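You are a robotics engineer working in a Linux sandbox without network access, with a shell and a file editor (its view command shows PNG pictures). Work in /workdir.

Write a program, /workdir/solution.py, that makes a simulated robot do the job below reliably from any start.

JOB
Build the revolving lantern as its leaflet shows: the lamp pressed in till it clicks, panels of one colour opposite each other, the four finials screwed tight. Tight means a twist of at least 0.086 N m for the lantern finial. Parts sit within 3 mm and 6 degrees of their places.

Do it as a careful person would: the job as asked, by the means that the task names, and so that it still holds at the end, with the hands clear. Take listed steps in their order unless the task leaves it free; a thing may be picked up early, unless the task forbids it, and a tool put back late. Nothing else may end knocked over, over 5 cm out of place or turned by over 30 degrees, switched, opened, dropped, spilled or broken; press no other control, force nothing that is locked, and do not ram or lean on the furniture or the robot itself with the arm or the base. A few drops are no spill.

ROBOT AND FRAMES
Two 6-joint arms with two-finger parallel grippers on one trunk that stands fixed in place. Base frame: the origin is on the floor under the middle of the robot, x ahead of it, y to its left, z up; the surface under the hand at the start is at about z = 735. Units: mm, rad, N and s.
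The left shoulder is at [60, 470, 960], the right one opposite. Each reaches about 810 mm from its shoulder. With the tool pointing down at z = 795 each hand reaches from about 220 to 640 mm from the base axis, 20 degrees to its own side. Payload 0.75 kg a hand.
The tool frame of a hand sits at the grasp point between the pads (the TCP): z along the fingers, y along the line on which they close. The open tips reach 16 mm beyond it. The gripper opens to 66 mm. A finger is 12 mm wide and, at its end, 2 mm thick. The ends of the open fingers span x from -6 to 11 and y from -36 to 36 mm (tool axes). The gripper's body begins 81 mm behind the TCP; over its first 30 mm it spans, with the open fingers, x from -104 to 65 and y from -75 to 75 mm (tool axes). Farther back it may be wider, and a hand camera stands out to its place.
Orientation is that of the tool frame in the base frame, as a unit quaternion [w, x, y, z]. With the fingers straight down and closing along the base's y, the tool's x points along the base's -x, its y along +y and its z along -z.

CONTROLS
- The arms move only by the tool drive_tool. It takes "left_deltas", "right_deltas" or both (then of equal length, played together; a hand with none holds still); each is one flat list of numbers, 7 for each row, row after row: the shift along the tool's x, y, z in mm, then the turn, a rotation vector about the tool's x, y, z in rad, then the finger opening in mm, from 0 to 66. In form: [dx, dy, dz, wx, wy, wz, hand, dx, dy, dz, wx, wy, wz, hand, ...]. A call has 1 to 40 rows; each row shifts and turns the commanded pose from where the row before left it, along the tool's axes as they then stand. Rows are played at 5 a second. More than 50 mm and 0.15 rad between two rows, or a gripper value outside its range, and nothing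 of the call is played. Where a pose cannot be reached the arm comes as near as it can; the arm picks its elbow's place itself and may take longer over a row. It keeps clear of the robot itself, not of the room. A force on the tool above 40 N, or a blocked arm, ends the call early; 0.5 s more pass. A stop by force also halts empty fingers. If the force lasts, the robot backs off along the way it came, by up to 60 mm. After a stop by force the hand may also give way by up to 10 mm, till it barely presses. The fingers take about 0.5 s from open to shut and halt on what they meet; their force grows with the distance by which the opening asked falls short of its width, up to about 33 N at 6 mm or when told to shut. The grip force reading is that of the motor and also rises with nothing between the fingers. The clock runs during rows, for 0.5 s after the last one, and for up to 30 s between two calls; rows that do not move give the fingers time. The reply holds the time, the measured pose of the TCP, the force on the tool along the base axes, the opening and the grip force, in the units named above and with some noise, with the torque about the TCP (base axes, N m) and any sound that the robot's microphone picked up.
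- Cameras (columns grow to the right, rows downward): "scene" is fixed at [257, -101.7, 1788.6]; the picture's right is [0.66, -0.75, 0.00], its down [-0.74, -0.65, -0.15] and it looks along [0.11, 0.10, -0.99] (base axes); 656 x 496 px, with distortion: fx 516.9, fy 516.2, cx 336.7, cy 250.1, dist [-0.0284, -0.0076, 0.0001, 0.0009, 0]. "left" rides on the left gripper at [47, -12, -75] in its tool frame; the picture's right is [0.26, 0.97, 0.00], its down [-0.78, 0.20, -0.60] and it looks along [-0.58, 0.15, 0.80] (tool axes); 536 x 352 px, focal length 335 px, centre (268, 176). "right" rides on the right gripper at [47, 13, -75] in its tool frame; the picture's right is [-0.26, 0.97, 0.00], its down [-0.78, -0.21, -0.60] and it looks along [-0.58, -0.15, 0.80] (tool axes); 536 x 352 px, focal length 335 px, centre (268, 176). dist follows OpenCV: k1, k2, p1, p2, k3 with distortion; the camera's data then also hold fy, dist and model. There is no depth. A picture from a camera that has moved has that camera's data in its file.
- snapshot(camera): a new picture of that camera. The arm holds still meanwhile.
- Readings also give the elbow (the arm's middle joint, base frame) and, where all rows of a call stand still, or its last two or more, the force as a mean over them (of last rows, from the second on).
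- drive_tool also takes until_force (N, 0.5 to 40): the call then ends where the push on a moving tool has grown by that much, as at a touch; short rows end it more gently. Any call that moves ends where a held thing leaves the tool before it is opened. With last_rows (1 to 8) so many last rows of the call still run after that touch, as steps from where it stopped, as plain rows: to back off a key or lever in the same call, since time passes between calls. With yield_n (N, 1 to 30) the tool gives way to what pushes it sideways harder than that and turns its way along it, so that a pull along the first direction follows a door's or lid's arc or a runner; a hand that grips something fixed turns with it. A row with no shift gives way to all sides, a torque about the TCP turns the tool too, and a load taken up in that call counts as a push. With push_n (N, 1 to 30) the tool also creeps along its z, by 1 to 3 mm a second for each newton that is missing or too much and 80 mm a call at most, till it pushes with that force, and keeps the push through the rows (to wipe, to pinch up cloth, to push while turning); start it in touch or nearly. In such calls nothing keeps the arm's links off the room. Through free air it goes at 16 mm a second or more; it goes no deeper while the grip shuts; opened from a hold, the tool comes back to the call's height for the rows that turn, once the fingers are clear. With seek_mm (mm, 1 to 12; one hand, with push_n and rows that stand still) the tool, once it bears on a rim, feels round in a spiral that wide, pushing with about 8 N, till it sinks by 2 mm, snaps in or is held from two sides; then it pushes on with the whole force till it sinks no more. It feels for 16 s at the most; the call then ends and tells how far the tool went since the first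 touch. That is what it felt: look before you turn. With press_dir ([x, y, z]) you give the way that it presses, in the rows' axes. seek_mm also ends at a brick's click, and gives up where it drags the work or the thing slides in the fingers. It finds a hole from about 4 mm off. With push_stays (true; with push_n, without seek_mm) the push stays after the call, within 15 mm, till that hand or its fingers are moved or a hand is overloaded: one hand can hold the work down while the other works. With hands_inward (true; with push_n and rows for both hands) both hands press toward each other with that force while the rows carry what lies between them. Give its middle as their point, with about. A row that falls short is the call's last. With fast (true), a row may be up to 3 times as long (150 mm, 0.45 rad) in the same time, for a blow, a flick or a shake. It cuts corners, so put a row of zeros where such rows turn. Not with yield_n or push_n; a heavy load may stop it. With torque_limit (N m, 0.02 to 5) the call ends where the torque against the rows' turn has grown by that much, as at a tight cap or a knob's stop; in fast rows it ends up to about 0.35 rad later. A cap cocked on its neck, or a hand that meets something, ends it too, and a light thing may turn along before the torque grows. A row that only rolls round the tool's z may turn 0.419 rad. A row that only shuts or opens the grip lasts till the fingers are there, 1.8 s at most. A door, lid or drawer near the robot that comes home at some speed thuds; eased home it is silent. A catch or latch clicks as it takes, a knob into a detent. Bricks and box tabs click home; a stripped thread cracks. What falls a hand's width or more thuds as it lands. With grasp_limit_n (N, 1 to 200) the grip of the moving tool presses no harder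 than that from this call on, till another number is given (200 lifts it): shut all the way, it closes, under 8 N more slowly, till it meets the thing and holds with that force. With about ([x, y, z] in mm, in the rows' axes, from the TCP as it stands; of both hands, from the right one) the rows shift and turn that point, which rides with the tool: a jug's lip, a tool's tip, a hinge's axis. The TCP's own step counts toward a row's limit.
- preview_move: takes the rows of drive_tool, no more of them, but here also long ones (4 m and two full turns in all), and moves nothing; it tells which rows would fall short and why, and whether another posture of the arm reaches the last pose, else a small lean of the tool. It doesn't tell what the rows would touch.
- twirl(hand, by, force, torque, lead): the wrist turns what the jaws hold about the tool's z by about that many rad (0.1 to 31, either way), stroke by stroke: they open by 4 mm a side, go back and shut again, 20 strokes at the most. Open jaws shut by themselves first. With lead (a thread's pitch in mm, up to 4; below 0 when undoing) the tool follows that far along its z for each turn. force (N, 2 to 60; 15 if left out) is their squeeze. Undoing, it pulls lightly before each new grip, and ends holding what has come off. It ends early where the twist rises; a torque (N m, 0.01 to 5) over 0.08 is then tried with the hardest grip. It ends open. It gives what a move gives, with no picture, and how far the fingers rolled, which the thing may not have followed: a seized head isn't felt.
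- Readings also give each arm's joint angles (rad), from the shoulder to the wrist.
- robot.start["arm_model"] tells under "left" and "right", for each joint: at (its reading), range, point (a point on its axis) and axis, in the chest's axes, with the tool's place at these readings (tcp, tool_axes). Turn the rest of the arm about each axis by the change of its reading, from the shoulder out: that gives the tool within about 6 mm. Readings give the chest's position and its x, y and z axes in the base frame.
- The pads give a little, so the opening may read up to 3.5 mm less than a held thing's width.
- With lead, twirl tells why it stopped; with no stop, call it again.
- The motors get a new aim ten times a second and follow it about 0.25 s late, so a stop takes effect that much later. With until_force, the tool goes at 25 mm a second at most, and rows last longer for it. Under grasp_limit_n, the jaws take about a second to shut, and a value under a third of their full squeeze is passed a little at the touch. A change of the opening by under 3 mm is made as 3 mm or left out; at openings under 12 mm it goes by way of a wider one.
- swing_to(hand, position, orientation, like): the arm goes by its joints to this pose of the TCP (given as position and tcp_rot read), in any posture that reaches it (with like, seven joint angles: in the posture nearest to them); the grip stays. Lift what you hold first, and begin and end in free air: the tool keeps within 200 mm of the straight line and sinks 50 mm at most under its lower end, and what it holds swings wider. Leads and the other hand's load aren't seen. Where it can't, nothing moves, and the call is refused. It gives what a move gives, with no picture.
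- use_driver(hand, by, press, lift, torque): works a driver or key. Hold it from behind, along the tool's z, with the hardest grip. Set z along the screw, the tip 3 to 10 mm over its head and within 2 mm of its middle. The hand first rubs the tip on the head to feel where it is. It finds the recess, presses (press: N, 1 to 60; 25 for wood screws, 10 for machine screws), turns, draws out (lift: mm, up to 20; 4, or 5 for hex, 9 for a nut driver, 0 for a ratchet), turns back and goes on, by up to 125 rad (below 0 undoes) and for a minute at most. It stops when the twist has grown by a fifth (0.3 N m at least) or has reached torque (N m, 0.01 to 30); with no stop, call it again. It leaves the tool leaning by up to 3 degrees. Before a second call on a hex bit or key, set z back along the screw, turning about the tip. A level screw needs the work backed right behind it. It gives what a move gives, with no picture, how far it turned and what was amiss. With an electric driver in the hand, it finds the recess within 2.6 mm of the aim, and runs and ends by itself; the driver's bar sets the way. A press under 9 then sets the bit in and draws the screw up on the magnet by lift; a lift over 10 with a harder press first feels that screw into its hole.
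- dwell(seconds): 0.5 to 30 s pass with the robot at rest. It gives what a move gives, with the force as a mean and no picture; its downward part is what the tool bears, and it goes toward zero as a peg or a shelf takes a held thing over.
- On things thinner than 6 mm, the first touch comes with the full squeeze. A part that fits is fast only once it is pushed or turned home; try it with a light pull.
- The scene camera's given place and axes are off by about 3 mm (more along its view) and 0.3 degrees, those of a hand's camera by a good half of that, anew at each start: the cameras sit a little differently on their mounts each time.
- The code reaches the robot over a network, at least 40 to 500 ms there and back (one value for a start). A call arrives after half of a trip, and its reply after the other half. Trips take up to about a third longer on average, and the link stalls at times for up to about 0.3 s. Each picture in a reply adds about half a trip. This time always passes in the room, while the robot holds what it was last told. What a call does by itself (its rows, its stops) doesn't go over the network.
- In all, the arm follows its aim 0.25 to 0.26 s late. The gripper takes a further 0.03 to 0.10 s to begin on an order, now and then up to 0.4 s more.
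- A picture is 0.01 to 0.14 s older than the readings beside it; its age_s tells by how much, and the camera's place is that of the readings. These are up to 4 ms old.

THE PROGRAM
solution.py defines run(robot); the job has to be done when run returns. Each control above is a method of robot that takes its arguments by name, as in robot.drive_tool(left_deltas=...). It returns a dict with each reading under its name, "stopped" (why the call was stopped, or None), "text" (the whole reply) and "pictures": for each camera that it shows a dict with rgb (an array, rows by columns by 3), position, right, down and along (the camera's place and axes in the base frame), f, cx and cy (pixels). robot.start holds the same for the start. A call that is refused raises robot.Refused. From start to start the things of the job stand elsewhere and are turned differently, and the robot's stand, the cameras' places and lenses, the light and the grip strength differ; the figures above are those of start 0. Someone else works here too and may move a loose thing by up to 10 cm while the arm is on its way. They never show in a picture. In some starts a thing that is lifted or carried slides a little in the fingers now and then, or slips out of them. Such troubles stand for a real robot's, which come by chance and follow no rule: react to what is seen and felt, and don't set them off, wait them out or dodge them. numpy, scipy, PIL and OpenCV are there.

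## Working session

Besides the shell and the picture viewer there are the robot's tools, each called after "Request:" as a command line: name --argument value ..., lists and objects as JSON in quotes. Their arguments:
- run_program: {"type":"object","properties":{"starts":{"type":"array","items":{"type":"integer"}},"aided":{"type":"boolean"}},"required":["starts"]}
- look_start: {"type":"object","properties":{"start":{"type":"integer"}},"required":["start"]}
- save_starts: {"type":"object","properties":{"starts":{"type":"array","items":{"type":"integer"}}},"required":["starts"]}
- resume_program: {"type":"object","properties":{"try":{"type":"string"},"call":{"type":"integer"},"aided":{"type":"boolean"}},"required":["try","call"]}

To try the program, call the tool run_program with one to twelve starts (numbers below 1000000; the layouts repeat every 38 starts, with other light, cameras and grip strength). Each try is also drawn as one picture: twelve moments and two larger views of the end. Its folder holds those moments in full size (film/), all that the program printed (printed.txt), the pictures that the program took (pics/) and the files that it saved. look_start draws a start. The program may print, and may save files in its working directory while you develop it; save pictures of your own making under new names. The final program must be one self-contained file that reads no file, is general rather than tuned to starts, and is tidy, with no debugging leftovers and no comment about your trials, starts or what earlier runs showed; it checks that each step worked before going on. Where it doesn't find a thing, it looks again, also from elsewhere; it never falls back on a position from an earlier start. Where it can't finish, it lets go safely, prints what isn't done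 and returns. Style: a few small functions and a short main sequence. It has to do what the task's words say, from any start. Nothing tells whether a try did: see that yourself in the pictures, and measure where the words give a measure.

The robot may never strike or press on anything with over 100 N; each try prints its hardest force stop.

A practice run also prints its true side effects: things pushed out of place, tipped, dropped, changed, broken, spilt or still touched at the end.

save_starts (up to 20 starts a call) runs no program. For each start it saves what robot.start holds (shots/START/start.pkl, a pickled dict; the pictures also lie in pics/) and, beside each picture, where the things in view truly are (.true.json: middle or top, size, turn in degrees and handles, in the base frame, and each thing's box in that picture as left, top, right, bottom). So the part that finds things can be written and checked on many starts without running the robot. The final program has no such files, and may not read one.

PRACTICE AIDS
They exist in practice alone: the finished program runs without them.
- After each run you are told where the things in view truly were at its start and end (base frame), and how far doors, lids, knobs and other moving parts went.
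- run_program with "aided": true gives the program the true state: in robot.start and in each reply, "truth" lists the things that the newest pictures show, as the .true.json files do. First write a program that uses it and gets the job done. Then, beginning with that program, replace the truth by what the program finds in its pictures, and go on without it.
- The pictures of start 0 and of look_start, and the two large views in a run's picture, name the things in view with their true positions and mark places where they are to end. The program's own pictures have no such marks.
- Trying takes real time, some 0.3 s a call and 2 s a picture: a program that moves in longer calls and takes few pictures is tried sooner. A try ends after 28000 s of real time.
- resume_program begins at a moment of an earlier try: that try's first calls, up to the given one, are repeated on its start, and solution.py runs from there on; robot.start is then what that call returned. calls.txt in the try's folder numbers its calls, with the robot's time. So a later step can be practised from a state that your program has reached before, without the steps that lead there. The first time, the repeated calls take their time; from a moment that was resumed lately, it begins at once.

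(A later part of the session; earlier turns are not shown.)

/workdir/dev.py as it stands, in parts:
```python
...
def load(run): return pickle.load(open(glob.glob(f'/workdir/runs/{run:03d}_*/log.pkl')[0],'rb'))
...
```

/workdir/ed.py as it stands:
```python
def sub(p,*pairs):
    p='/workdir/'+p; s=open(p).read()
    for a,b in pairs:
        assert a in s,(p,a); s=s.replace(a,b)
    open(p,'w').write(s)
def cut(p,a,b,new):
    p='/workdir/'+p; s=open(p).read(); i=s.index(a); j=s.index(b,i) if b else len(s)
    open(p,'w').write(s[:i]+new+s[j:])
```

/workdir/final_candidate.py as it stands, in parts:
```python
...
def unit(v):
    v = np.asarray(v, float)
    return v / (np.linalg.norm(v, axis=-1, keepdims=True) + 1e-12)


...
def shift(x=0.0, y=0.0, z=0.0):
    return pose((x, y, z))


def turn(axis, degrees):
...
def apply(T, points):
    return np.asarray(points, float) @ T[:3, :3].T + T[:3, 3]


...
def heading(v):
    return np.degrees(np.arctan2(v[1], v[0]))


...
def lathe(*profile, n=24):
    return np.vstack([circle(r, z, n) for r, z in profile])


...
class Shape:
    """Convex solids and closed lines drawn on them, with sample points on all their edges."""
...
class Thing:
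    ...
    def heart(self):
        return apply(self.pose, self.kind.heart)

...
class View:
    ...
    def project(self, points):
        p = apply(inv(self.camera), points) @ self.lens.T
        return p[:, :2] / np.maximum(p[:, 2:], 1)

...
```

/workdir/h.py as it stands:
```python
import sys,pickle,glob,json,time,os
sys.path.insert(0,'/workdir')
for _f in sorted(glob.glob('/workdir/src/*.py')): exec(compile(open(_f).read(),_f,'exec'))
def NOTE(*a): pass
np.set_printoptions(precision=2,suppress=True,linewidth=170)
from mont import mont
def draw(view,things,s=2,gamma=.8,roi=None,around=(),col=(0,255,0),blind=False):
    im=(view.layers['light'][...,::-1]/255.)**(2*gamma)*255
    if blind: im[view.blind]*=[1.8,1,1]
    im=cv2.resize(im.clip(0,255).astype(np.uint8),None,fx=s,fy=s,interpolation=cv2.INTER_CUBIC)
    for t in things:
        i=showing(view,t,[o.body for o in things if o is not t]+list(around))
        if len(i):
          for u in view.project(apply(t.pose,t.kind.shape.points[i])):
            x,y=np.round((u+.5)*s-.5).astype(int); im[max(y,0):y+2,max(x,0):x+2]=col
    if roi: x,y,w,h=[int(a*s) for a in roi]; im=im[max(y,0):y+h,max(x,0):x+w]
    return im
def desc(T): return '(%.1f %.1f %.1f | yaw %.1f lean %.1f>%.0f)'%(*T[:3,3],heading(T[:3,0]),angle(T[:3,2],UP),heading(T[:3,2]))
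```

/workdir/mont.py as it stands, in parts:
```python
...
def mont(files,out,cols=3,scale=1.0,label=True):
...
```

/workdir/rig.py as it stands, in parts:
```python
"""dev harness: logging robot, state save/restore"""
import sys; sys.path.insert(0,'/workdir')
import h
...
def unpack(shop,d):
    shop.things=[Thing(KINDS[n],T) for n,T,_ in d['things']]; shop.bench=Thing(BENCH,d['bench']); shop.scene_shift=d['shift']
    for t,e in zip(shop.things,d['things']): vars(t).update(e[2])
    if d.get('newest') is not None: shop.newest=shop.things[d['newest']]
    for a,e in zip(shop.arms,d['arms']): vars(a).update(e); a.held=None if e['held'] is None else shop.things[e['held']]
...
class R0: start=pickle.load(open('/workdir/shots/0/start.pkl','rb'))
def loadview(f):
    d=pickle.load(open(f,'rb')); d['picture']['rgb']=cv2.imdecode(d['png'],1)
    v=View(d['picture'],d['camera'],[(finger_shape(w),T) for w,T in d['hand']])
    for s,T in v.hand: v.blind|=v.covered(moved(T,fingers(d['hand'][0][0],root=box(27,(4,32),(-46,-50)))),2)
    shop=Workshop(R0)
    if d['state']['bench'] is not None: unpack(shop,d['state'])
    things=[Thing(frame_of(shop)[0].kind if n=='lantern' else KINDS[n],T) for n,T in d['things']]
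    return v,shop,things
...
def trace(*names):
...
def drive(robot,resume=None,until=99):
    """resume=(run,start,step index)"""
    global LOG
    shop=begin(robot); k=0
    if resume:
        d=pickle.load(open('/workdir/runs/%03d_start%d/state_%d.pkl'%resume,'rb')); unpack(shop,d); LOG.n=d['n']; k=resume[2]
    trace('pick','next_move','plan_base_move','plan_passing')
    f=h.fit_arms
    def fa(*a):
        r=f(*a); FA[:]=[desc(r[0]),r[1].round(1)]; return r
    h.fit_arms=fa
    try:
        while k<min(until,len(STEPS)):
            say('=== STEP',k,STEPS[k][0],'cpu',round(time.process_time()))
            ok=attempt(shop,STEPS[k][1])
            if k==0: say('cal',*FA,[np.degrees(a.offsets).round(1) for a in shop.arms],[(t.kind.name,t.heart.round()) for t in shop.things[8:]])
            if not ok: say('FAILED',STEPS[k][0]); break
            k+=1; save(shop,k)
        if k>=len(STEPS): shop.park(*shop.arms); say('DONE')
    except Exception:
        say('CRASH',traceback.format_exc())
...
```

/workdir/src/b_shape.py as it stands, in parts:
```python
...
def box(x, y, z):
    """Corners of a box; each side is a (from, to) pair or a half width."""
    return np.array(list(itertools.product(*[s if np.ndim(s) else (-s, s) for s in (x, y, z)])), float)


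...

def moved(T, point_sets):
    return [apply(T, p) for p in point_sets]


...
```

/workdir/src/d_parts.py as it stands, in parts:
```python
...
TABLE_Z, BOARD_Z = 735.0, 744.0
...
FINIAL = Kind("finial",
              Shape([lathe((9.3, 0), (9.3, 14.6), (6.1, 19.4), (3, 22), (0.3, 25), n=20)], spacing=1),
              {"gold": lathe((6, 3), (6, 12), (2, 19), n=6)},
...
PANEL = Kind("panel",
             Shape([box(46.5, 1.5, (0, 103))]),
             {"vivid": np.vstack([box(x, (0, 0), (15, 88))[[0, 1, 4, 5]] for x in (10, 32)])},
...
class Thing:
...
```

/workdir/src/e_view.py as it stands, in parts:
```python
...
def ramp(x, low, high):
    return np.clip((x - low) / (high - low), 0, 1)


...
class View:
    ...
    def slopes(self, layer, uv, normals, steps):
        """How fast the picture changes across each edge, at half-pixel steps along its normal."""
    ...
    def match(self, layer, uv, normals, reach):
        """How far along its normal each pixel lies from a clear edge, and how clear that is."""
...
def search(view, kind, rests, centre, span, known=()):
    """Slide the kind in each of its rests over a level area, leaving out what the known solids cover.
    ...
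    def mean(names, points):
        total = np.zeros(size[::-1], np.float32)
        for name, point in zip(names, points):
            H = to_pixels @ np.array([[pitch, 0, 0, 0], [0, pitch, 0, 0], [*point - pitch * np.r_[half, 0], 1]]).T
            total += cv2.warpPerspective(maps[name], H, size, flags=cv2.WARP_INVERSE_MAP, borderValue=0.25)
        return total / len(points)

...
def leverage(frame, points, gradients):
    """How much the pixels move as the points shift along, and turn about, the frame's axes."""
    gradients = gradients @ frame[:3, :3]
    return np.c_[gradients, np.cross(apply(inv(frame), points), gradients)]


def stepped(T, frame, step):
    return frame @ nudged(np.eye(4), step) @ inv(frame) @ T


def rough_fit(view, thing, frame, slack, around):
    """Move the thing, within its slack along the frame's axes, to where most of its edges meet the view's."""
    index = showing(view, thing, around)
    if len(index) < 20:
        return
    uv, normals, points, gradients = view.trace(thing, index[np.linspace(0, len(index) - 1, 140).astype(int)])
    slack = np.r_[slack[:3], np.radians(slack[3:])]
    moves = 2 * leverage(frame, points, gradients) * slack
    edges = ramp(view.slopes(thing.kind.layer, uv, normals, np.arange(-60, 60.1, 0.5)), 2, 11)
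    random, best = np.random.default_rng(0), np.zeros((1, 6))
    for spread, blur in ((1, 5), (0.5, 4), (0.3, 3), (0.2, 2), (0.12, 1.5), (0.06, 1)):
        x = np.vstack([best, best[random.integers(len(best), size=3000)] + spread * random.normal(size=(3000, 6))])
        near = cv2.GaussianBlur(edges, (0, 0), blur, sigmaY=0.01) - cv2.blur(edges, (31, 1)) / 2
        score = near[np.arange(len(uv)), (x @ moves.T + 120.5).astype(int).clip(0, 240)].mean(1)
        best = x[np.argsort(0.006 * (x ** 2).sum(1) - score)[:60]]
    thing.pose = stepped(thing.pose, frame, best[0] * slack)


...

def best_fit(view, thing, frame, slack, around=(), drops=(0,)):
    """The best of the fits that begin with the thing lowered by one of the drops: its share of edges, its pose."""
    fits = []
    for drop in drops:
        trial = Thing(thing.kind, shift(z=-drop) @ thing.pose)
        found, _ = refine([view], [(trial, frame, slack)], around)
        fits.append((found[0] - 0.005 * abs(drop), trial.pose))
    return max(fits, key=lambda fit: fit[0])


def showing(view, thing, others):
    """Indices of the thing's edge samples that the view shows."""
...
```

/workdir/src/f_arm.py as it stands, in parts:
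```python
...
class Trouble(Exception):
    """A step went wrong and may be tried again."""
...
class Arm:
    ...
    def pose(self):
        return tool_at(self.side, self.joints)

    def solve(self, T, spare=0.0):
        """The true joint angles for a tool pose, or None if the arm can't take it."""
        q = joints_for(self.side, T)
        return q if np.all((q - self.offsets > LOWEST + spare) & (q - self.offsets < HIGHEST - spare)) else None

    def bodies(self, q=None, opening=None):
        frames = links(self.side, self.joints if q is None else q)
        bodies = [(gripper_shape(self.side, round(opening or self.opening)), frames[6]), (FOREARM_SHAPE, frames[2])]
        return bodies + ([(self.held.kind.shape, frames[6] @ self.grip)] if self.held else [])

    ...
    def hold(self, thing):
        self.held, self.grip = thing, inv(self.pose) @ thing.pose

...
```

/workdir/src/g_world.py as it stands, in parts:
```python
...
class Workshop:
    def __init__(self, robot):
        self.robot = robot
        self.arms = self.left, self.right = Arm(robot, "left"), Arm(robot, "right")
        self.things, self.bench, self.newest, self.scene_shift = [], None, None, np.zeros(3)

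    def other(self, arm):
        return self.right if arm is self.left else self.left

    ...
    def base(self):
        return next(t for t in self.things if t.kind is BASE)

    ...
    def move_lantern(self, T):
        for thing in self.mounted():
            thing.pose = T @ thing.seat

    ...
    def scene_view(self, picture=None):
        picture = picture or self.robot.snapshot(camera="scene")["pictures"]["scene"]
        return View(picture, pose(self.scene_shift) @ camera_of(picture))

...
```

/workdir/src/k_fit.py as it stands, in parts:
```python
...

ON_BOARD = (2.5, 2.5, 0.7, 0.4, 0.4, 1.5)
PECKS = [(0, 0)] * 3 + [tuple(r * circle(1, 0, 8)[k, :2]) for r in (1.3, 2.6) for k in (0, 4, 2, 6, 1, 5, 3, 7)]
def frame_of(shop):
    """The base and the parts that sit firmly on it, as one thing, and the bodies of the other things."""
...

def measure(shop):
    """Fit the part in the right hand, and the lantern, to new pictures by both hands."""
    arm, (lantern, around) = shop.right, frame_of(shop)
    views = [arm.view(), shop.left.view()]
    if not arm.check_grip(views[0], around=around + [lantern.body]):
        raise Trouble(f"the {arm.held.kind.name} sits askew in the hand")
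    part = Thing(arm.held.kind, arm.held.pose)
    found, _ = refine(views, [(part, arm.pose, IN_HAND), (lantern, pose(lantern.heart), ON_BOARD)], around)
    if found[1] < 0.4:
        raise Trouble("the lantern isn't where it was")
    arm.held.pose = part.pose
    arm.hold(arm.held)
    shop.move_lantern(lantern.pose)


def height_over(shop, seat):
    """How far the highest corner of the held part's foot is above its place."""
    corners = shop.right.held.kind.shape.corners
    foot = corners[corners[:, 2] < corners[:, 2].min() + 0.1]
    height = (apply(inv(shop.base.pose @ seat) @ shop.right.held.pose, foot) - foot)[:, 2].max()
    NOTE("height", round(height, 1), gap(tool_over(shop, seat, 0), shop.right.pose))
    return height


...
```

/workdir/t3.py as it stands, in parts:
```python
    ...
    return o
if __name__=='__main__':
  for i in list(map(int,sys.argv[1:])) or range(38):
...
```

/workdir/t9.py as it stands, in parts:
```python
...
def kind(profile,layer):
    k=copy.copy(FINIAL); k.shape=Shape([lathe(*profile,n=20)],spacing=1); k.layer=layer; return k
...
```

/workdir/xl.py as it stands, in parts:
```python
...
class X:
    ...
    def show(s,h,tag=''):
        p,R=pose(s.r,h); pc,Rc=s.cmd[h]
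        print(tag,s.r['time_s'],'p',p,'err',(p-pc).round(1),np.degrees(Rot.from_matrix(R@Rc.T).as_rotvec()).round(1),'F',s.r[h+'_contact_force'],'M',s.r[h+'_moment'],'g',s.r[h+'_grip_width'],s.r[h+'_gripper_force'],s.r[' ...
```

```bash
cd /workdir && mkdir -p old && cp -r src old/src030 && cat > rp.py <<'E'
"""replay the two-view measures of a run: python rp.py RUN starts steps"""
from rig import *
import re,h
def sequences(run,start):
    d='/workdir/runs/%03d_start%d/'%(run,start); step=None; seq=[]; out=[]
    for l in open(d+'log.txt'):
        m=re.search(r'=== STEP (\d+)',l)
        if m or 'TROUBLE' in l:
            if seq: out.append((step,seq,bool(m))); seq=[]
            if m: step=int(m[1])
        m=re.search(r'fit v\[(\d+), (\d+)\] (\w+) ',l)
        if m: seq.append([d+'v/%04d_%s.pkl'%(int(m[k]),m[3]) for k in (1,2)])
    if seq: out.append((step,seq,False))
    return out
def fake(arm,f,e):
    d=pickle.load(open(f,'rb')); d['picture']['rgb']=cv2.imdecode(d['png'],1); arm.width=e['width']; arm.opening=e['opening']
    class R:
        def snapshot(s,camera): return {'pictures':{camera:d['picture']}}
    arm.robot=R(); return d
SEATS={'lamp':[shift(z=12.5)],'drum':[shift(z=39)],'roof':[shift(z=136)],'post':[turn('z',a)@shift(50,50,31) for a in (0,90,180,270)],'panel':[turn('z',a)@shift(0,50,31) for a in (0,90,180,270)],'finial':[turn('z',a)@shift(50,50,148.2) for a in (0,90,180,270)]}
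def rel(kind,base,T):
    foot=apply(T,(0,0,kind.shape.corners[:,2].min()))
    r=[apply(inv(base@s),foot)-(0,0,kind.shape.corners[:,2].min()) for s in SEATS[kind.name]]
    return min(r,key=lambda p:np.hypot(*p[:2]))
def replay(seq,show=None):
    st=pickle.load(open(seq[0][0],'rb'))['state']; shop=Workshop(R0); unpack(shop,st); out=[]
    for fo,fs in seq:
        st=pickle.load(open(fo,'rb'))['state']; d=fake(shop.right,fo,st['arms'][1]); fake(shop.left,fs,st['arms'][0]); k=shop.right.held.kind
        old=rel(k,d['things'][1][1],d['things'][0][1])
        try: h.measure(shop); new=rel(k,shop.base.pose,shop.right.held.pose)
        except Trouble as e: new=np.full(3,np.nan); print(fo[-30:],e)
        out.append((int(fo.split('/')[-1][:4]),old,new,shop.right.grip.copy(),shop.base.pose.copy(),LAST[0]))
        if show is not None: show(out[-1][0],LAST[1],LAST[2])
    return k.name,out
LAST=[None]*3; _r=h.refine
def r_(views,free,*a,**k):
    r=_r(views,free,*a,**k)
    if len(views)>1: LAST[:]=r[0],views,[Thing(t.kind,t.pose) for t,_,_ in free]
    return r
h.refine=r_; h.NOTE=lambda *a:None
def job(a):
    run,s,step,seq,ok=a
    return (s,step,ok,*replay(seq[:2]+seq[2:][-6:]))
if __name__=='__main__':
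    import multiprocessing as mp
    cv2.setNumThreads(1)
    run=int(sys.argv[1]); steps=eval(sys.argv[3])
    jobs=[(run,s,*q) for s in eval(sys.argv[2]) for q in sequences(run,s) if q[0] in steps]
    res=mp.Pool(2).map(job,jobs,1); pickle.dump(res,open('rp.pkl','wb'))
    for name in SEATS:
        R=[r for r in res if r[3]==name]
        if not R: continue
        ins=np.array([np.r_[o[1],o[2]] for r in R if r[2] for o in r[4][-(1 if name=='lamp' else 2):]])
        dg=np.array([gap(a[3],b[3]) for r in R for a,b in zip(r[4][1:],r[4][2:])])*[1,1,1,57,57,57]
        db=np.array([gap(a[4],b[4]) for r in R for a,b in zip(r[4][1:],r[4][2:])])*[1,1,1,57,57,57]
        f=np.array([o[5] for r in R for o in r[4]])
        print(name,len(ins),'old rms',np.sqrt((ins[:,:2]**2).mean(0)),'max %.1f'%np.hypot(*ins[:,:2].T).max(),'new rms',np.sqrt(np.nanmean(ins[:,3:5]**2,0)),'max %.1f'%np.nanmax(np.hypot(*ins[:,3:5].T)),'\n    dgrip',dg.std(0),'dbase',db.std(0),'found',f.mean(0),f.min(0))
E
python - <<'E'
import sys; sys.path.insert(0,'/workdir')
from ed import *
cut('src/e_view.py','def rough_fit','def best_fit','''def traces(views, free, shown):
    """For each thing in each view: its edge samples' pixels and normals, and how they move with all poses."""
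    for (v, t), index in shown.items():
        uv, normals, points, gradients = views[v].trace(free[t][0], index)
        moves = np.zeros((len(uv), len(free), 6))
        moves[:, t] = leverage(free[t][1], points, gradients)
        if v:
            moves[:, -1] -= leverage(free[-1][1], points, gradients)
        yield v, t, uv, normals, moves.reshape(len(uv), -1)


def rough_fit(views, free, shown, slack):
    """The steps, within the slack, after which most edge samples meet edges of the views."""
    few = {key: index[np.linspace(0, len(index) - 1, min(len(index), 130)).astype(int)] for key, index in shown.items()}
    edges, moves = zip(*[(views[v].slopes(free[t][0].kind.layer, uv, normals, np.arange(-60, 60.1, 0.5)), moves)
                         for v, t, uv, normals, moves in traces(views, free, few)])
    edges, moves = ramp(np.vstack(edges), 2, 11), (2 * np.vstack(moves) * slack).astype(np.float32)
    random, best = np.random.default_rng(0), np.zeros((1, len(slack)))
    for spread, blur in ((1, 5), (0.5, 4), (0.3, 3), (0.2, 2), (0.12, 1.5), (0.06, 1)):
        for _ in free:
            x = best[random.integers(len(best), size=3000)] + spread * random.normal(size=(3000, len(slack)))
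            x = np.vstack([best, x]).astype(np.float32)
            near = cv2.GaussianBlur(edges, (0, 0), blur, sigmaY=0.01) - cv2.blur(edges, (31, 1)) / 2
            score = near[np.arange(len(edges)), (x @ moves.T + 120.5).astype(int).clip(0, 240)].mean(1)
            best = x[np.argsort(0.006 / len(few) * (x ** 2).sum(1) - score)[:60]]
    return best[0] * slack


def refine(views, free, around=(), reaches=(4, 3, 3, 2, 2, 1.5, 1.5)):
    """Fit poses to the edges in the views. The cameras of all views but the first ride on the last thing.

    `free` lists (thing, frame, slack): how far (mm, degrees) the thing may be off along the frame's axes.
    Gives for each thing the share of its edges that were found, and the weight matrix of the fit.
    """
    things = [thing for thing, _, _ in free]
    starts, riders = [thing.pose for thing in things], [inv(things[-1].pose) @ view.camera for view in views[1:]]
    slack = np.concatenate([np.r_[s[:3], np.radians(s[3:])] for _, _, s in free])

    def place(x):
        for (thing, frame, _), start, step in zip(free, starts, x.reshape(-1, 6)):
            thing.pose = stepped(start, frame, step)
        for view, rider in zip(views[1:], riders):
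            view.camera = things[-1].pose @ rider

    def visible():
        shown = {(v, t): showing(view, thing, [other.body for other in things if other is not thing] + [*around])
                 for v, view in enumerate(views) for t, thing in enumerate(things[:-1] if v else things)}
        return {key: index for key, index in shown.items() if len(index) > 5}

    shown = visible()
    x = rough_fit(views, free, shown, slack) if shown else 0 * slack
    place(x)
    for round_, reach in enumerate(reaches):
        normal, pull, found = np.diag(slack ** -2), -x / slack ** 2, np.zeros((len(things), 2))
        shown = shown if round_ % 4 else visible()
        for v, t, uv, normals, moves in traces(views, free, shown):
            miss, weight = views[v].match(things[t].kind.layer, uv, normals, reach)
            found[t] += (weight * (np.abs(miss) < 1)).sum(), len(uv)
            weight = weight / (1 + (miss / (0.4 * reach)) ** 2) / (1 + len(uv) / 150)
            normal += moves.T @ (moves * weight[:, None])
            pull += moves.T @ (weight * miss)
        x = x + np.linalg.solve(normal, pull)
        place(x)
    return found[:, 0] / (found[:, 1] + 5), normal


''')
cut('src/k_fit.py','def measure','def height_over','''def measure(shop):
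    """Fit the part in the right hand, and the lantern, to new pictures by both hands."""
    arm, (lantern, around) = shop.right, frame_of(shop)
    own, side = arm.view(), shop.left.view()
    side.hand += arm.bodies()[:1]
    part, size = Thing(arm.held.kind, arm.held.pose), arm.held.kind.shape.radius
    side.camera = shop.side_fix @ side.camera
    found, seen = best_fit(side, lantern, pose(lantern.heart), (4, 4, 2, 0.7, 0.7, 2), around + [part.body])
    if found < 0.4:
        raise Trouble("the lantern isn't where it was")
    lantern.pose = shift(*seen[:2, 3], BOARD_Z) @ turn("z", heading(seen[:3, 0]))
    side.camera = lantern.pose @ inv(seen) @ side.camera
    found, _ = refine([own, side], [(part, arm.pose, (1.5, 0.5, 2, size / 90, size / 25, size / 70)),
                                    (lantern, pose(lantern.heart), ON_BOARD)], around, (3, 2, 2, 1.5, 1.5))
    if found[0] < 0.3:
        raise Trouble(f"the {part.kind.name} sits askew in the hand")
    shop.side_fix = side.camera @ inv(shop.left.pose @ shop.left.mount)
    arm.held.pose = part.pose
    arm.hold(arm.held)
    shop.move_lantern(lantern.pose)


''')
sub('src/k_fit.py',("ON_BOARD = (2.5, 2.5, 0.7, 0.4, 0.4, 1.5)","ON_BOARD = (2, 2, 1.2, 0.4, 0.4, 0.7)"))
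sub('src/g_world.py',("        self.things, self.bench, self.newest, self.scene_shift = [], None, None, np.zeros(3)\n","        self.things, self.bench, self.newest = [], None, None\n        self.scene_shift, self.side_fix = np.zeros(3), np.eye(4)\n"))
sub('src/d_parts.py',("lathe((9.3, 0), (9.3, 14.6), (6.1, 19.4), (3, 22), (0.3, 25), n=20)","lathe((9.2, 0), (9.2, 14.4), (6.4, 18.8), (1.1, 25), n=20)"))
E
time python rp.py 30 "[0,2,3,4,5,6,7,8]" "range(3,22)"
```

```text
lamp 8 old rms [0.92 0.82] max 2.2 new rms [0.52 0.38] max 1.2 
    dgrip [0.19 0.09 0.22 0.16 0.24 0.04] dbase [0.23 0.16 0.18 0.06 0.08 0.05] found [0.63 0.74] [0.51 0.61]
drum 16 old rms [0.87 0.62] max 1.8 new rms [0.78 0.75] max 2.0 
    dgrip [0.3  0.07 0.37 0.1  0.39 0.05] dbase [0.2  0.22 0.23 0.16 0.11 0.08] found [0.69 0.74] [0.6  0.62]
roof 16 old rms [0.95 1.  ] max 2.4 new rms [1.06 0.91] max 2.8 
    dgrip [0.26 0.52 0.29 1.09 0.56 0.09] dbase [0.71 0.46 0.36 0.26 0.24 0.33] found [0.74 0.79] [0.66 0.65]
post 64 old rms [0.55 0.74] max 3.6 new rms [0.32 0.26] max 1.3 
    dgrip [2.26 0.54 0.45 0.33 1.37 0.23] dbase [0.32 0.19 0.24 0.05 0.07 0.07] found [0.8  0.82] [0.45 0.  ]
panel 64 old rms [2.4  2.05] max 7.6 new rms [2.87 1.56] max 11.0 
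    dgrip [3.92 0.59 1.17 0.37 2.31 0.25] dbase [0.75 1.01 0.48 0.18 0.23 0.37] found [0.83 0.81] [0.52 0.42]
finial 42 old rms [2.33 1.78] max 9.0 new rms [2.28 1.97] max 11.1 
    dgrip [0.34 0.19 0.54 0.01 0.19 0.  ] dbase [0.67 0.7  1.02 0.24 0.26 0.38] found [0.56 0.73] [0.37 0.27]
real	4m40.958s
user	8m50.103s
sys	0m19.223s
```

```bash
cd /workdir && cat > rq.py <<'E'
from rig import *
res=pickle.load(open('rp.pkl','rb')); name=sys.argv[1]; lim=float(sys.argv[2])
for s,step,ok,k,out in res:
    if k==name and (max(np.hypot(*o[2][:2]) for o in out[-2:])>lim or any(np.isnan(o[2][0]) for o in out)):
        print(s,step,ok,' '.join('%d:%s f%s'%(o[0],o[2].round(1),o[5].round(1)) for o in out[-3:]).replace('  ',' '),'old',out[-1][1].round(1))
E
python rq.py post 1; python rq.py panel 2.5; python rq.py finial 0; python rq.py roof 1.5
```

```text
5 5 True 230:[ 0.5 0.3 21.9] f[0.7 0.7] 233:[ 0.6 0.1 11.2] f[0.8 0.7] 236:[ 1.1 -0.3 0.3] f[0.7 0.7] old [0.4 0.1 0.6]
6 6 False 541:[-1.3 -5.5 19.1] f[0.8 0.9] 544:[-8.1 -2.7 24.3] f[0.8 0.9] 549:[-6.1 -1.4 18.8] f[0.8 0.9] old [-3.   0.9 18. ]
6 6 True 560:[-2.2 -1.2 26.4] f[0.8 0.9] 564:[-0.3 -1. 17.9] f[0.8 0.9] 567:[1.3 0.3 2.3] f[0.8 0.9] old [ 3.   1.9 -1.6]
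0 10 True 501:[ 0.4  0. 109.9] f[0.8 0.8] 504:[ 2.2 -1. 100. ] f[0.8 0.8] 507:[-2.3 -1.1 -0.3] f[0.7 0.8] old [ 0.2 -1.1 -0.4]
0 11 True 541:[ 1.5 -1. 110.3] f[0.9 0.8] 545:[-1. -0.5 98.9] f[0.9 0.8] 548:[ 4.7 -1.9 -1.6] f[0.9 0.8] old [-0.5 -0.6  0.2]
0 12 True 579:[ -5.8 -1.2 111.1] f[0.6 0.6] 583:[ -0.8  0.9 106.6] f[0.6 0.5] 586:[ 2.7 -5.5 4.1] f[0.8 0.4] old [-6.2  0.7  0.1]
2 11 True 504:[-0.3 0.9 98.1] f[0.9 0.9] 507:[0.1 0.6 0.1] f[0.9 0.8] 510:[-2.5 0.6 1. ] f[0.9 0.8] old [ 6.8 -0.  -0. ]
3 11 True 529:[ 0.  0.9 100.3] f[1. 0.9] 532:[-9.4 0.5 3. ] f[0.8 0.8] 535:[-11.  0.2  3.1] f[0.8 0.9] old [-2.3  0.4 -0.4]
3 12 True 569:[ 0.5 -0.7 108.3] f[0.9 0.6] 573:[ 0.4 -0. 98.1] f[0.9 0.7] 576:[ 2.5 1.2 -0.6] f[0.9 0.8] old [-2.4 -0.1  1.5]
4 11 True 644:[ 0.7 -1. 100.8] f[0.9 0.8] 647:[-0.6 -0.  0.7] f[0.9 0.8] 650:[-4.7 -0.1 0.3] f[0.8 0.9] old [ 0.6 -3.9  0.2]
5 11 True 572:[-1.  1.1 96.7] f[0.9 0.7] 575:[0. 1. 0.7] f[0.7 0.7] 578:[-2.6 0.6 -0.4] f[0.8 0.6] old [4.  0.2 2.2]
5 12 True 610:[ -1.1 -2.2 108.5] f[0.7 0.6] 615:[ 1.2 0.3 98.7] f[0.7 0.6] 618:[ 3.6 0.7 -0.2] f[0.8 0.8] old [ 1.3  0.6 -0.3]
6 9 True 684:[ 0.5 -0.1 97.2] f[0.9 0.8] 687:[-0.9 -0.7 -0.5] f[0.7 0.8] 690:[-2.3 -1.9 -1. ] f[0.8 0.7] old [-2.7 -0.5  1.3]
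7 11 True 525:[ -5.4 -0.8 106.5] f[0.8 0.9] 528:[-9.1 0.9 6.4] f[0.8 0.9] 531:[-8.7 0.6 4.5] f[0.7 0.8] old [-5.7 -3.5  0.1]
7 12 True 580:[ 3.6  1. 108.3] f[0.8 0.8] 584:[ 1.3 -0.4 98.1] f[0.9 0.9] 587:[ 2.7 1.4 -0.3] f[0.9 0.8] old [ 2.3 -0.2 -0.1]
8 9 True 569:[ -0.1 -1. 100.5] f[0.8 0.9] 572:[ 0.2 -0.3 -0.8] f[0.6 0.8] 575:[ 1. -3. -0.2] f[0.7 0.6] old [-1.2 -0.6  1. ]
8 11 True 644:[ 0.4 -1.5 106.2] f[0.9 0.9] 649:[ 0.3 0.2 98.9] f[0.9 0.9] 652:[ 0. -8.2 -0.3] f[0.7 0.8] old [ 0.2 -4.   0.5]
8 12 True 694:[-0.3 0.3 98.7] f[0.8 0.7] 697:[ 1.2 0.6 -0.4] f[0.8 0.9] 700:[3.7 2.2 0.2] f[0.7 0.9] old [0.9 0.8 0.9]
0 14 True 632:[-1.  0.7 11.5] f[0.6 0.7] 637:[0.8 0.1 1. ] f[0.5 0.7] 640:[-0.5 -0.8 -0.5] f[0.4 0.7] old [ 0.  -0.6 -4.1]
0 16 True 715:[-0.1 0.2 8.7] f[0.6 0.7] 718:[-0.6 -0.9 0. ] f[0.5 0.7] 721:[-0. -0.6 -0.1] f[0.6 0.7] old [-0.3 -0.7 -0.1]
0 18 True 793:[-0.5 -0.6 8.5] f[0.7 0.6] 796:[ 0.1 -1. -0. ] f[0.6 0.6] 799:[ 0. -0.3 -0.2] f[0.6 0.6] old [ 1.1 -1.6 -0.8]
0 20 True 880:[-3.3 2.1 3.5] f[0.5 0.7] 883:[-1.3 -1.  4.2] f[0.6 0.7] 886:[-2.6 1.6 3.7] f[0.5 0.7] old [-3.1  3.5 -1.3]
2 14 True 603:[ 0.7 -0.9 9.5] f[0.6 0.8] 607:[0.4 0.4 3.9] f[0.5 0.9] 610:[-6.9 -4.1 9.4] f[0.6 0.8] old [-1.7 -1.3 -1.2]
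2 15 True 682:[-0.1 -1.  8.4] f[0.6 0.9] 687:[-0.2 0.5 1.7] f[0.6 0.9] 690:[ 0.2 -0.6 -0.4] f[0.5 0.8] old [-0.9 -2.3 -1.2]
2 16 True 768:[ 2.6 3.6 11.2] f[0.6 0.8] 773:[1.3 0.9 2.2] f[0.5 0.8] 776:[ 0.8 0.7 -0.1] f[0.4 0.7] old [2.3 1.7 0.3]
2 18 True 852:[-1.9 2.9 12.1] f[0.4 0.7] 855:[-3.8 1.8 2.3] f[0.5 0.8] 858:[-8.7 6.9 2.3] f[0.5 0.8] old [-8.3  2.9 -9.4]
3 14 True 624:[-0.6 -2.6 10.3] f[0.6 0.8] 628:[ 0.2 -0.6 -0.7] f[0.6 0.9] 631:[ 0.2 -0.7 -0.9] f[0.5 0.8] old [ 0.8 -0.5 -1. ]
3 16 True 705:[1.1 1.6 9.6] f[0.6 0.8] 709:[-0.1 -0.8 1.8] f[0.6 0.8] 712:[ 0.2 -0.3 1.6] f[0.6 0.8] old [-0.5  0.4 -1.8]
3 18 True 809:[-1.6 1.1 10.2] f[0.6 0.7] 813:[-2.1 2.7 3.4] f[0.5 0.8] 816:[-2.3 3.8 3.3] f[0.5 0.8] old [-0.9  1.4 -2.2]
4 14 True 781:[ 0.2 -2.2 9.4] f[0.6 0.9] 785:[-2.6 -3.1 2.4] f[0.6 0.9] 788:[-2.7 -3.3 2.7] f[0.6 0.9] old [ 2.1 -0.1 -1.4]
4 15 False 823:[-2.5 -1.  9.1] f[0.6 0.8] 827:[-4.5 -1.6 2.5] f[0.6 0.8] 830:[-4.3 -1.4 2.6] f[0.5 0.9] old [ 1.1  0.9 -1.6]
5 14 True 667:[-1.9 -2.8 8.2] f[0.7 0.5] 671:[ 1. 0. -1.] f[0.6 0.6] 674:[ 1.3 0.1 -0.8] f[0.7 0.5] old [ 1.5  0.  -1. ]
5 16 True 747:[ 1.7 1.7 10.7] f[0.5 0.6] 751:[2.2 0.2 4.7] f[0.5 0.7] 754:[1.8 1. 2.7] f[0.5 0.7] old [-0.6  0.5 -2.2]
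5 18 True 835:[-2.8 2.7 9.2] f[0.5 0.7] 839:[-1.9 3.5 3.6] f[0.6 0.6] 842:[-2.5 3.5 3.4] f[0.6 0.6] old [-1.2  0.9 -2.6]
5 19 False 905:[-3.4 2.1 9.6] f[0.5 0.6] 909:[-0.4 0.3 3.7] f[0.5 0.6] 912:[-0.1 0.3 3.5] f[0.5 0.6] old [ 0.4 -0.5 -0.2]
6 14 True 878:[ 2.3 -2.3 12.2] f[0.5 0.7] 883:[ 0.3 -2.3 3.1] f[0.5 0.7] 886:[-2.9 -1.8 5.1] f[0.5 0.7] old [-4.3 -2.3 -1.7]
6 15 False 950:[-1.3 -3.5 10.8] f[0.5 0.7] 955:[ 1.6 -4.2 2.9] f[0.5 0.7] 958:[ 1.7 -4.6 2.7] f[0.6 0.7] old [ 5.6  1.1 -1.9]
7 14 True 637:[-0.1 0.8 9.6] f[0.6 0.8] 641:[ 0.3 -0.6 -0.6] f[0.6 0.8] 644:[ 1.5 -1. -1.1] f[0.6 0.8] old [ 1.3  0.4 -0.7]
8 14 True 755:[-0.3 1.4 9.7] f[0.6 0.8] 760:[-0.1 1.  0.1] f[0.6 0.8] 763:[-0.4 0.5 0.1] f[0.6 0.8] old [ 0.5  0.6 -2.7]
8 16 True 844:[ 0.5 -0.5 8.8] f[0.6 0.7] 847:[-0.8 -0.3 0.3] f[0.7 0.7] 850:[-0.9 0.1 0.1] f[0.4 0.7] old [-0.3  1.2  0.2]
8 18 True 922:[-0.7 0.9 7. ] f[0.6 0.7] 926:[ 0.9 -1. -0.7] f[0.6 0.7] 929:[ 0.8 0.4 -0.4] f[0.5 0.7] old [-0.5  0.3 -1. ]
8 20 True 1036:[ 1.4 -0.6 -0.5] f[0.5 0.7] 1041:[-2.7 -2.1 5. ] f[0.5 0.3] 1044:[ 1.4 -0.7 -1.2] f[0.5 0.7] old [ 1.8  1.6 -1.5]
0 13 True 606:[-1.  1.1 20.6] f[0.7 0.8] 609:[-1.6 0.1 8.4] f[0.7 0.9] 612:[ 0.9 -0.3 0.1] f[0.7 0.8] old [ 0.6 -0.1  0.2]
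2 13 True 569:[-0.6 -0.8 21.3] f[0.8 0.7] 573:[-1.5 -0.8 9.6] f[0.8 0.8] 576:[-1.2 -1.3 -0.2] f[0.8 0.8] old [-1.2 -1.3 -0.1]
6 13 True 851:[-0.4 0.2 21. ] f[0.7 0.9] 856:[-2.4 1.5 10.4] f[0.7 0.8] 859:[-1.2 -1.  0.2] f[0.7 0.9] old [-1.3 -0.4  0.3]
```

```bash
cd /workdir && cat > rv.py <<'E'
from rp import *
# rv.py run start:call ... (own call number)
ims=[]; run=int(sys.argv[1])
for a in sys.argv[2:]:
    s,c=map(int,a.split(':'))
    for step,seq,ok in sequences(run,s):
        nos=[int(p[0].split('/')[-1][:4]) for p in seq]
        if c in nos:
            seq=seq[:nos.index(c)+1]; k,out=replay(seq[:2]+seq[2:][-6:]); print(a,[(o[0],o[2].round(1)) for o in out])
            own,side=LAST[1]; things=LAST[2]
            im=draw(own,things,2)[:,180:900]; cv2.putText(im,a,(3,24),0,.8,(0,255,0),2); ims.append(cv2.resize(im,(480,470),interpolation=cv2.INTER_AREA))
            u=side.project(things[0].heart[None])[0]*.5+side.project(things[0].pose[None,:3,3])[0]*.5; x,y=np.clip(u-80,0,np.array(side.size)-160)
            ims+=[draw(side,t,3,roi=(x,y,160,157)) for t in ([],things)]
mont(ims,'v/a.png',3)
E
python rv.py 30 7:525 0:583 6:544
```

```text
7:525 [(500, array([  1.3, -10.1, 141.5])), (503, array([ -1.4,  -8.2, 107.8])), (508, array([ -0.9,  -1.8, 108.7])), (512, array([ -0.8,   0.4, 100.4])), (515, array([-5.1,  0.3,  3.7])), (518, array([-11. ,   0.4,   2.6])), (521, array([ -0.4,   0.1, 105.8])), (525, array([ -5.4,  -0.8, 106.5]))]
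0:583 [(571, array([-12.3,  -6.9, 137.6])), (574, array([ -5.4,  -9.6, 110.3])), (579, array([ -5.8,  -1.2, 111.1])), (583, array([ -0.8,   0.9, 106.6]))]
6:544 [(411, array([-1.7,  0.6, 47.7])), (414, array([-3.6,  0.7, 22.5])), (526, array([  4.7, -10. ,  20.4])), (529, array([-3.8, -3.3, 23.3])), (534, array([-1. , -3.3, 19.3])), (537, array([-4.3, -4.1, 22.2])), (541, array([-1.5, -5.5, 18.8])), (544, array([-8.1, -2.7, 24.3]))]
```

View /workdir/v/a.png

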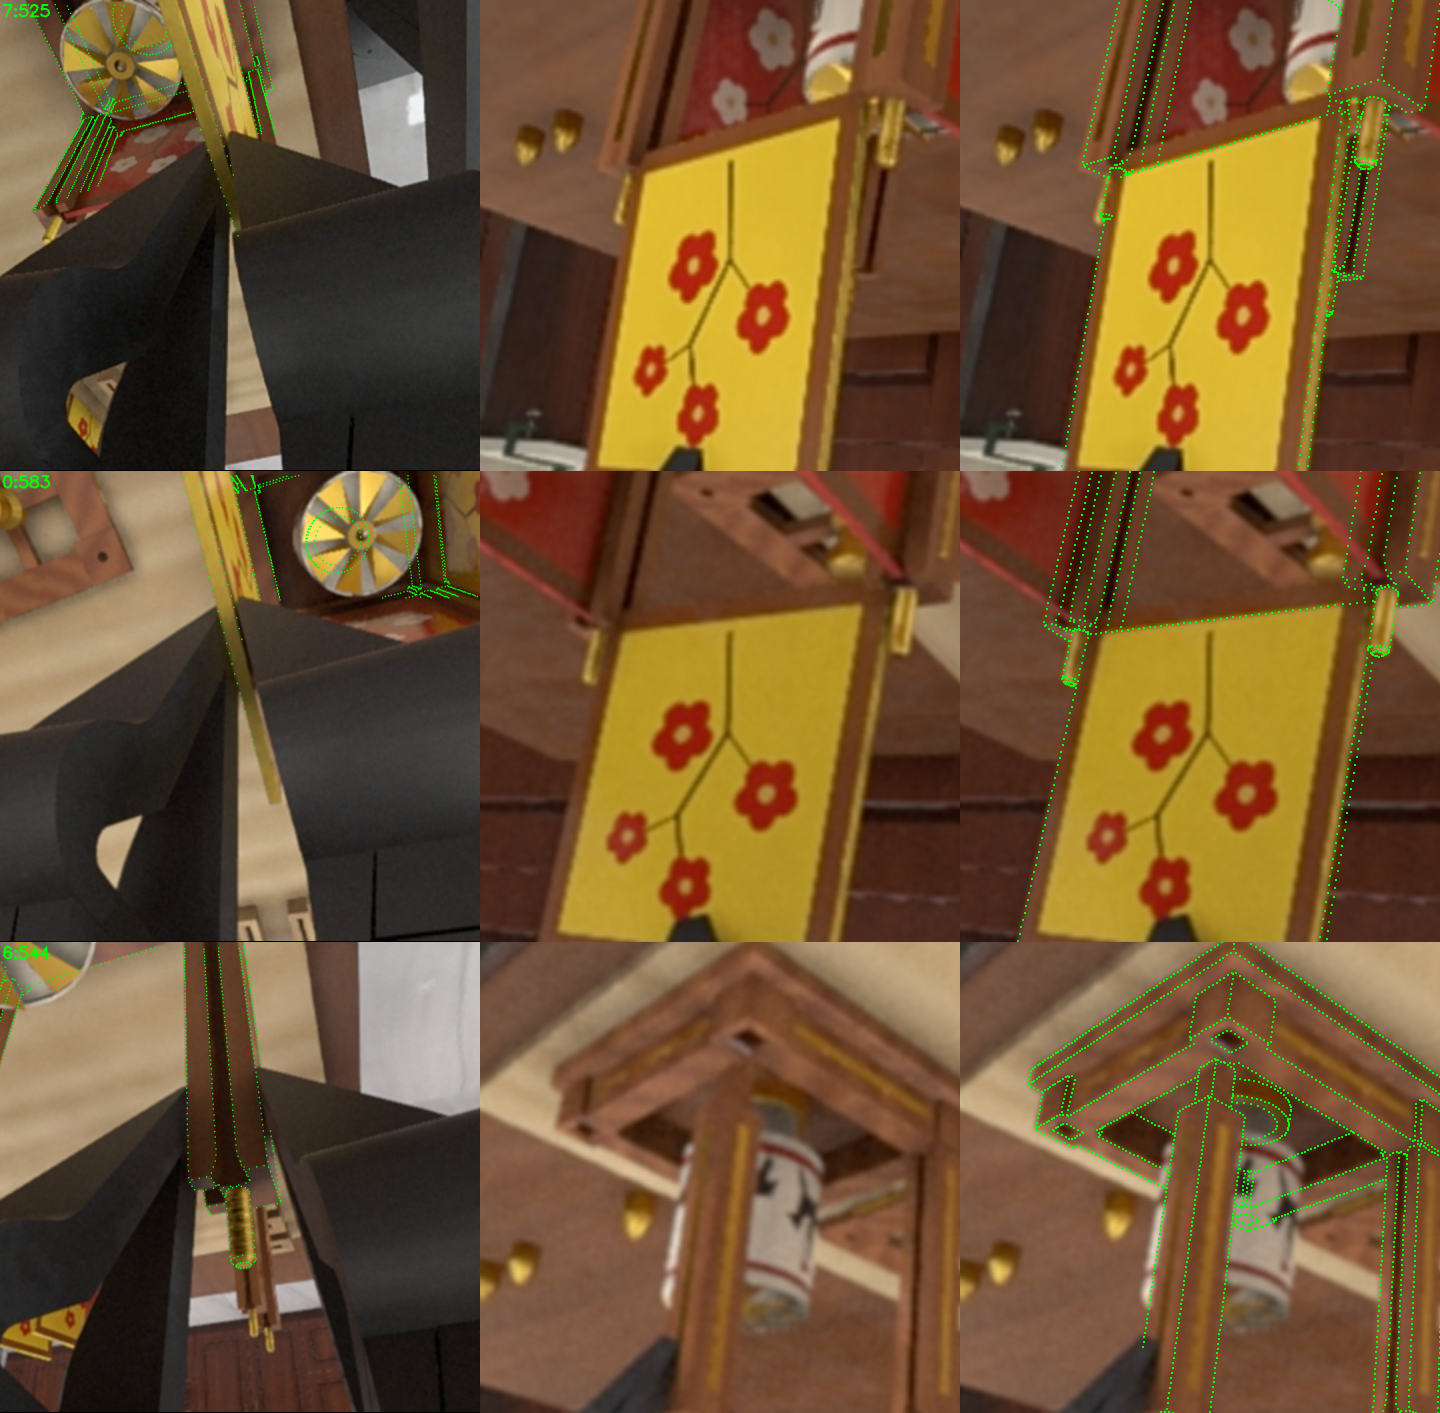

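```bash
cd /workdir && cat > t10.py <<'E'
from rig import *
import copy
def kind(bx,b0,b1):
    k=copy.copy(PANEL); k.shape=Shape([box(46.5,1.5,(0,103))],[np.array([(-bx,y,b0),(bx,y,b0),(bx,y,b1),(-bx,y,b1)],float) for y in (-1.5,1.5)]); return k
fs=sorted(glob.glob('runs/030_start*/v/*_panel.pkl')); V=[]
for f in np.random.default_rng(1).permutation(fs):
    d=pickle.load(open(f,'rb')); T=d['things'][0][1]; eye=d['camera'][:3,3]; c=apply(T,(0,0,50))
    if np.linalg.norm(eye-c)>190 and abs(unit(eye-c)@T[:3,1])>.6 and T[2,3]>895:
        v,shop,th=loadview(f); V.append((v,T,shop.right.held.red,[th[1].body]+shop.right.bodies()[:1]))
k=kind(*eval(sys.argv[1])); ims=[]
for red in (0,1):
    rows=[]; n=0
    for v,T,r,around in V:
        if r!=red: continue
        t=Thing(k,T); f,t.pose=best_fit(v,t,pose(t.heart),(3,3,3,1,1,1),around)
        i=showing(v,t,around); uv,nn,pts,g=v.trace(t,i); miss,w=v.match('light',uv,nn,2)
        loc=k.shape.points[i]; out=np.where(np.abs(k.shape.along[i][:,:1])>.5,np.sign(loc[:,2:]-50)*UP,np.sign(loc[:,:1])*[1,0,0])@t.pose[:3,:3].T
        rows.append(np.c_[loc,np.abs(k.shape.along[i][:,0]),miss/(g*out).sum(1),w]); n+=1
        if n<3: u=v.project(t.heart[None])[0]; x,y=np.clip(u-85,0,np.array(v.size)-170); ims+=[draw(v,tt,2,roi=(x,y,170,170),around=around) for tt in ([],[t])]
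    r=np.vstack(rows); print('red',red,n)
    for name,m in dict(outer_side=(r[:,3]<.5)&(abs(r[:,0])>46.4),inner_side=(r[:,3]<.5)&(abs(r[:,0])<46),outer_bot=(r[:,3]>.5)&(r[:,2]<.1),inner_bot=(r[:,3]>.5)&(r[:,2]>1)&(r[:,2]<20),inner_top=(r[:,3]>.5)&(r[:,2]>80)&(r[:,2]<102),outer_top=(r[:,3]>.5)&(r[:,2]>102.9)).items():
        s=r[m&(r[:,5]>.3)]; print('  ',name,'%.2f sd %.2f w %.2f'%(np.median(s[:,4]),s[:,4].std(),r[m][:,5].mean()))
mont(ims,'v/a.png',4)
E
python t10.py "41.5,5,98"
```

```text
red 0 13
   outer_side 0.09 sd 0.69 w 0.84
   inner_side -0.97 sd 0.87 w 0.78
   outer_bot 0.10 sd 0.44 w 0.74
   inner_bot -0.88 sd 0.70 w 0.76
   inner_top -0.81 sd 0.59 w 0.43
   outer_top 0.00 sd 0.32 w 0.90
red 1 16
   outer_side 0.13 sd 0.44 w 0.92
   inner_side -1.38 sd 0.40 w 0.64
   outer_bot 0.24 sd 0.32 w 0.89
   inner_bot -1.45 sd 0.42 w 0.74
   inner_top -1.45 sd 0.70 w 0.14
   outer_top 0.03 sd 0.16 w 0.99
```

View /workdir/v/a.png

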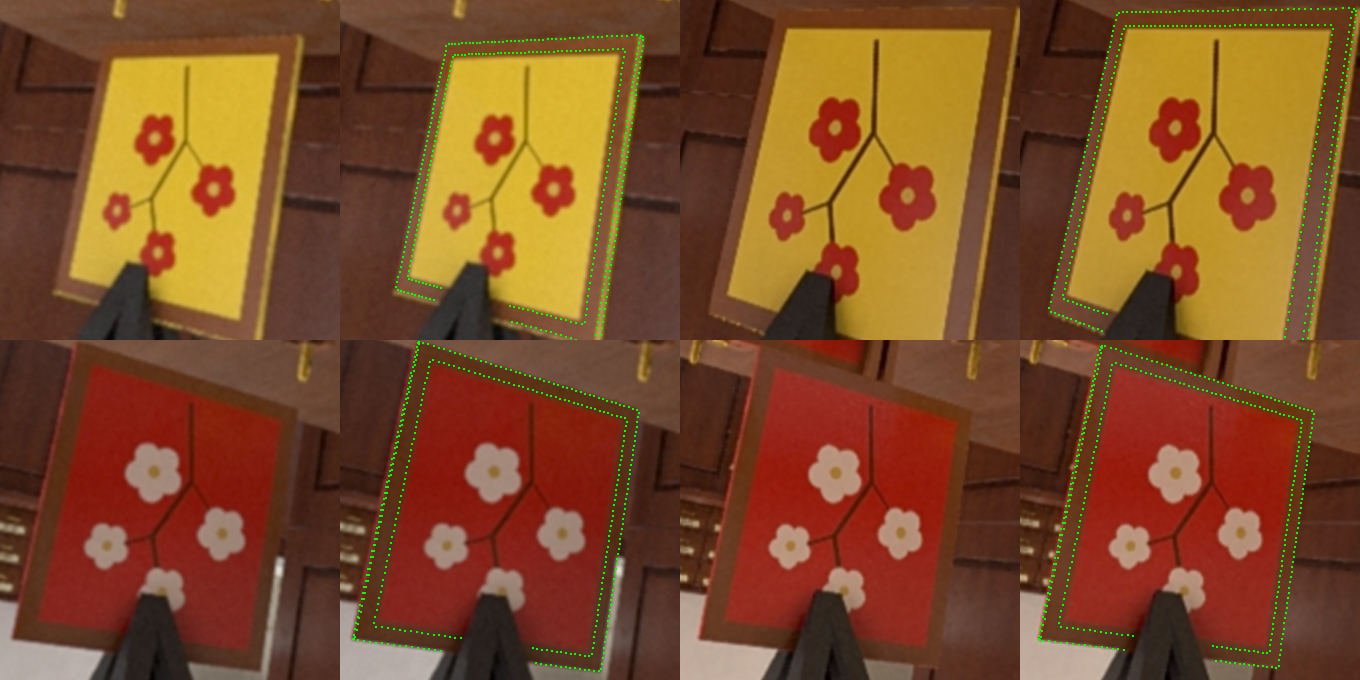

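```bash
cd /workdir && python t10.py "39.7,7,96"
```

```text
red 0 13
   outer_side 0.03 sd 0.32 w 0.95
   inner_side -0.07 sd 0.28 w 0.97
   outer_bot -0.09 sd 0.44 w 0.74
   inner_bot 0.08 sd 0.17 w 0.95
   inner_top -0.17 sd 0.20 w 0.98
   outer_top 0.26 sd 0.24 w 0.93
red 1 16
   outer_side 0.06 sd 0.47 w 0.93
   inner_side -0.07 sd 0.26 w 0.95
   outer_bot -0.07 sd 0.20 w 0.90
   inner_bot 0.17 sd 0.21 w 0.93
   inner_top 0.16 sd 0.16 w 0.88
   outer_top -0.06 sd 0.16 w 0.99
```

```bash
cd /workdir && python - <<'E'
import sys; sys.path.insert(0,'/workdir')
from ed import *
sub('src/d_parts.py',("Shape([box(46.5, 1.5, (0, 103))]),","Shape([box(46.5, 1.5, (0, 103))], [face(39.6, y, (6.9, 96)) for y in (-1.5, 1.5)]),"))
sub('src/b_shape.py',("def moved(","def face(x, y, z):\n    \"\"\"An upright rectangle at some y.\"\"\"\n    return box(x, (y, y), z)[[0, 1, 5, 4]]\n\n\ndef moved("))
E
cat > t11.py <<'E'
from rig import *
fs=sorted(glob.glob('runs/030_start[0278]/v/*_post.pkl')); A=[];B=[]
def rect(v,T,xs,y,zs):
    X,Z=np.meshgrid(xs,zs); P=apply(T,np.c_[X.ravel(),0*X.ravel()+y,Z.ravel()]); uv=v.project(P).reshape(*X.shape,2).astype(np.float32)
    return cv2.remap(v.layers['light'],uv,None,cv2.INTER_LINEAR)
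for f in np.random.default_rng(1).permutation(fs)[:160]:
    d=pickle.load(open(f,'rb')); T=d['things'][0][1]; eye=d['camera'][:3,3]
    if np.linalg.norm(eye-apply(T,(0,0,100)))<150: continue
    v,shop,th=loadview(f)
    for a in (0,-90):
        F=T@turn('z',a)
        if unit(eye-F[:3,3])@-F[:3,1]>.55: A.append(rect(v,F,np.arange(-12,12,.25),-8,np.arange(110,-5,-.25)))
    for a in (0,90,180,270):
        F=th[1].pose@turn('z',a)
        if unit(eye-F[:3,3])@-F[:3,1]>.45: B.append(rect(v,F,np.arange(-70,70,.25),-57,np.arange(36,5,-.25)))
print(len(A),len(B)); A=np.median(A,0); B=np.median(B,0)
def edges(p,x0,dx):
    g=np.abs(np.gradient(p)); i=[k for k in range(1,len(g)-1) if g[k]>=g[k-1] and g[k]>g[k+1] and g[k]>.35*g.max()]; return [round(x0+dx*k,2) for k in i]
y=lambda I:I[...,1]-I[...,2]
print('post x',edges(y(A)[100:350].mean(0),-12,.25),'z',edges(y(A)[:,44:52].mean(1),110,-.25))
print('wall z',edges(y(B)[:,200:360].mean(1),36,-.25),'x',edges(y(B)[52:62].mean(0),-70,.25))
im=np.zeros((460,700,3),np.uint8); im[:,:96]=A[...,::-1]**2/255; im[:124,110:670]=B[...,::-1]**2/255; cv2.imwrite('v/a.png',im)
E
python t11.py
```

```text
37 112
post x [-3.5, -1.75, 1.0, 2.5] z [85.75, 84.75, 8.75, 6.25]
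wall z [23.75, 21.75, 19.5, 18.0] x [-67.25, -66.25, -63.5, -62.5, -43.75, -43.0, -41.5, -40.25, -38.5, -37.25, -35.25, -34.5, 34.0, 35.0, 36.0, 37.75, 39.75, 41.0, 44.0, 45.25, 47.0]
```

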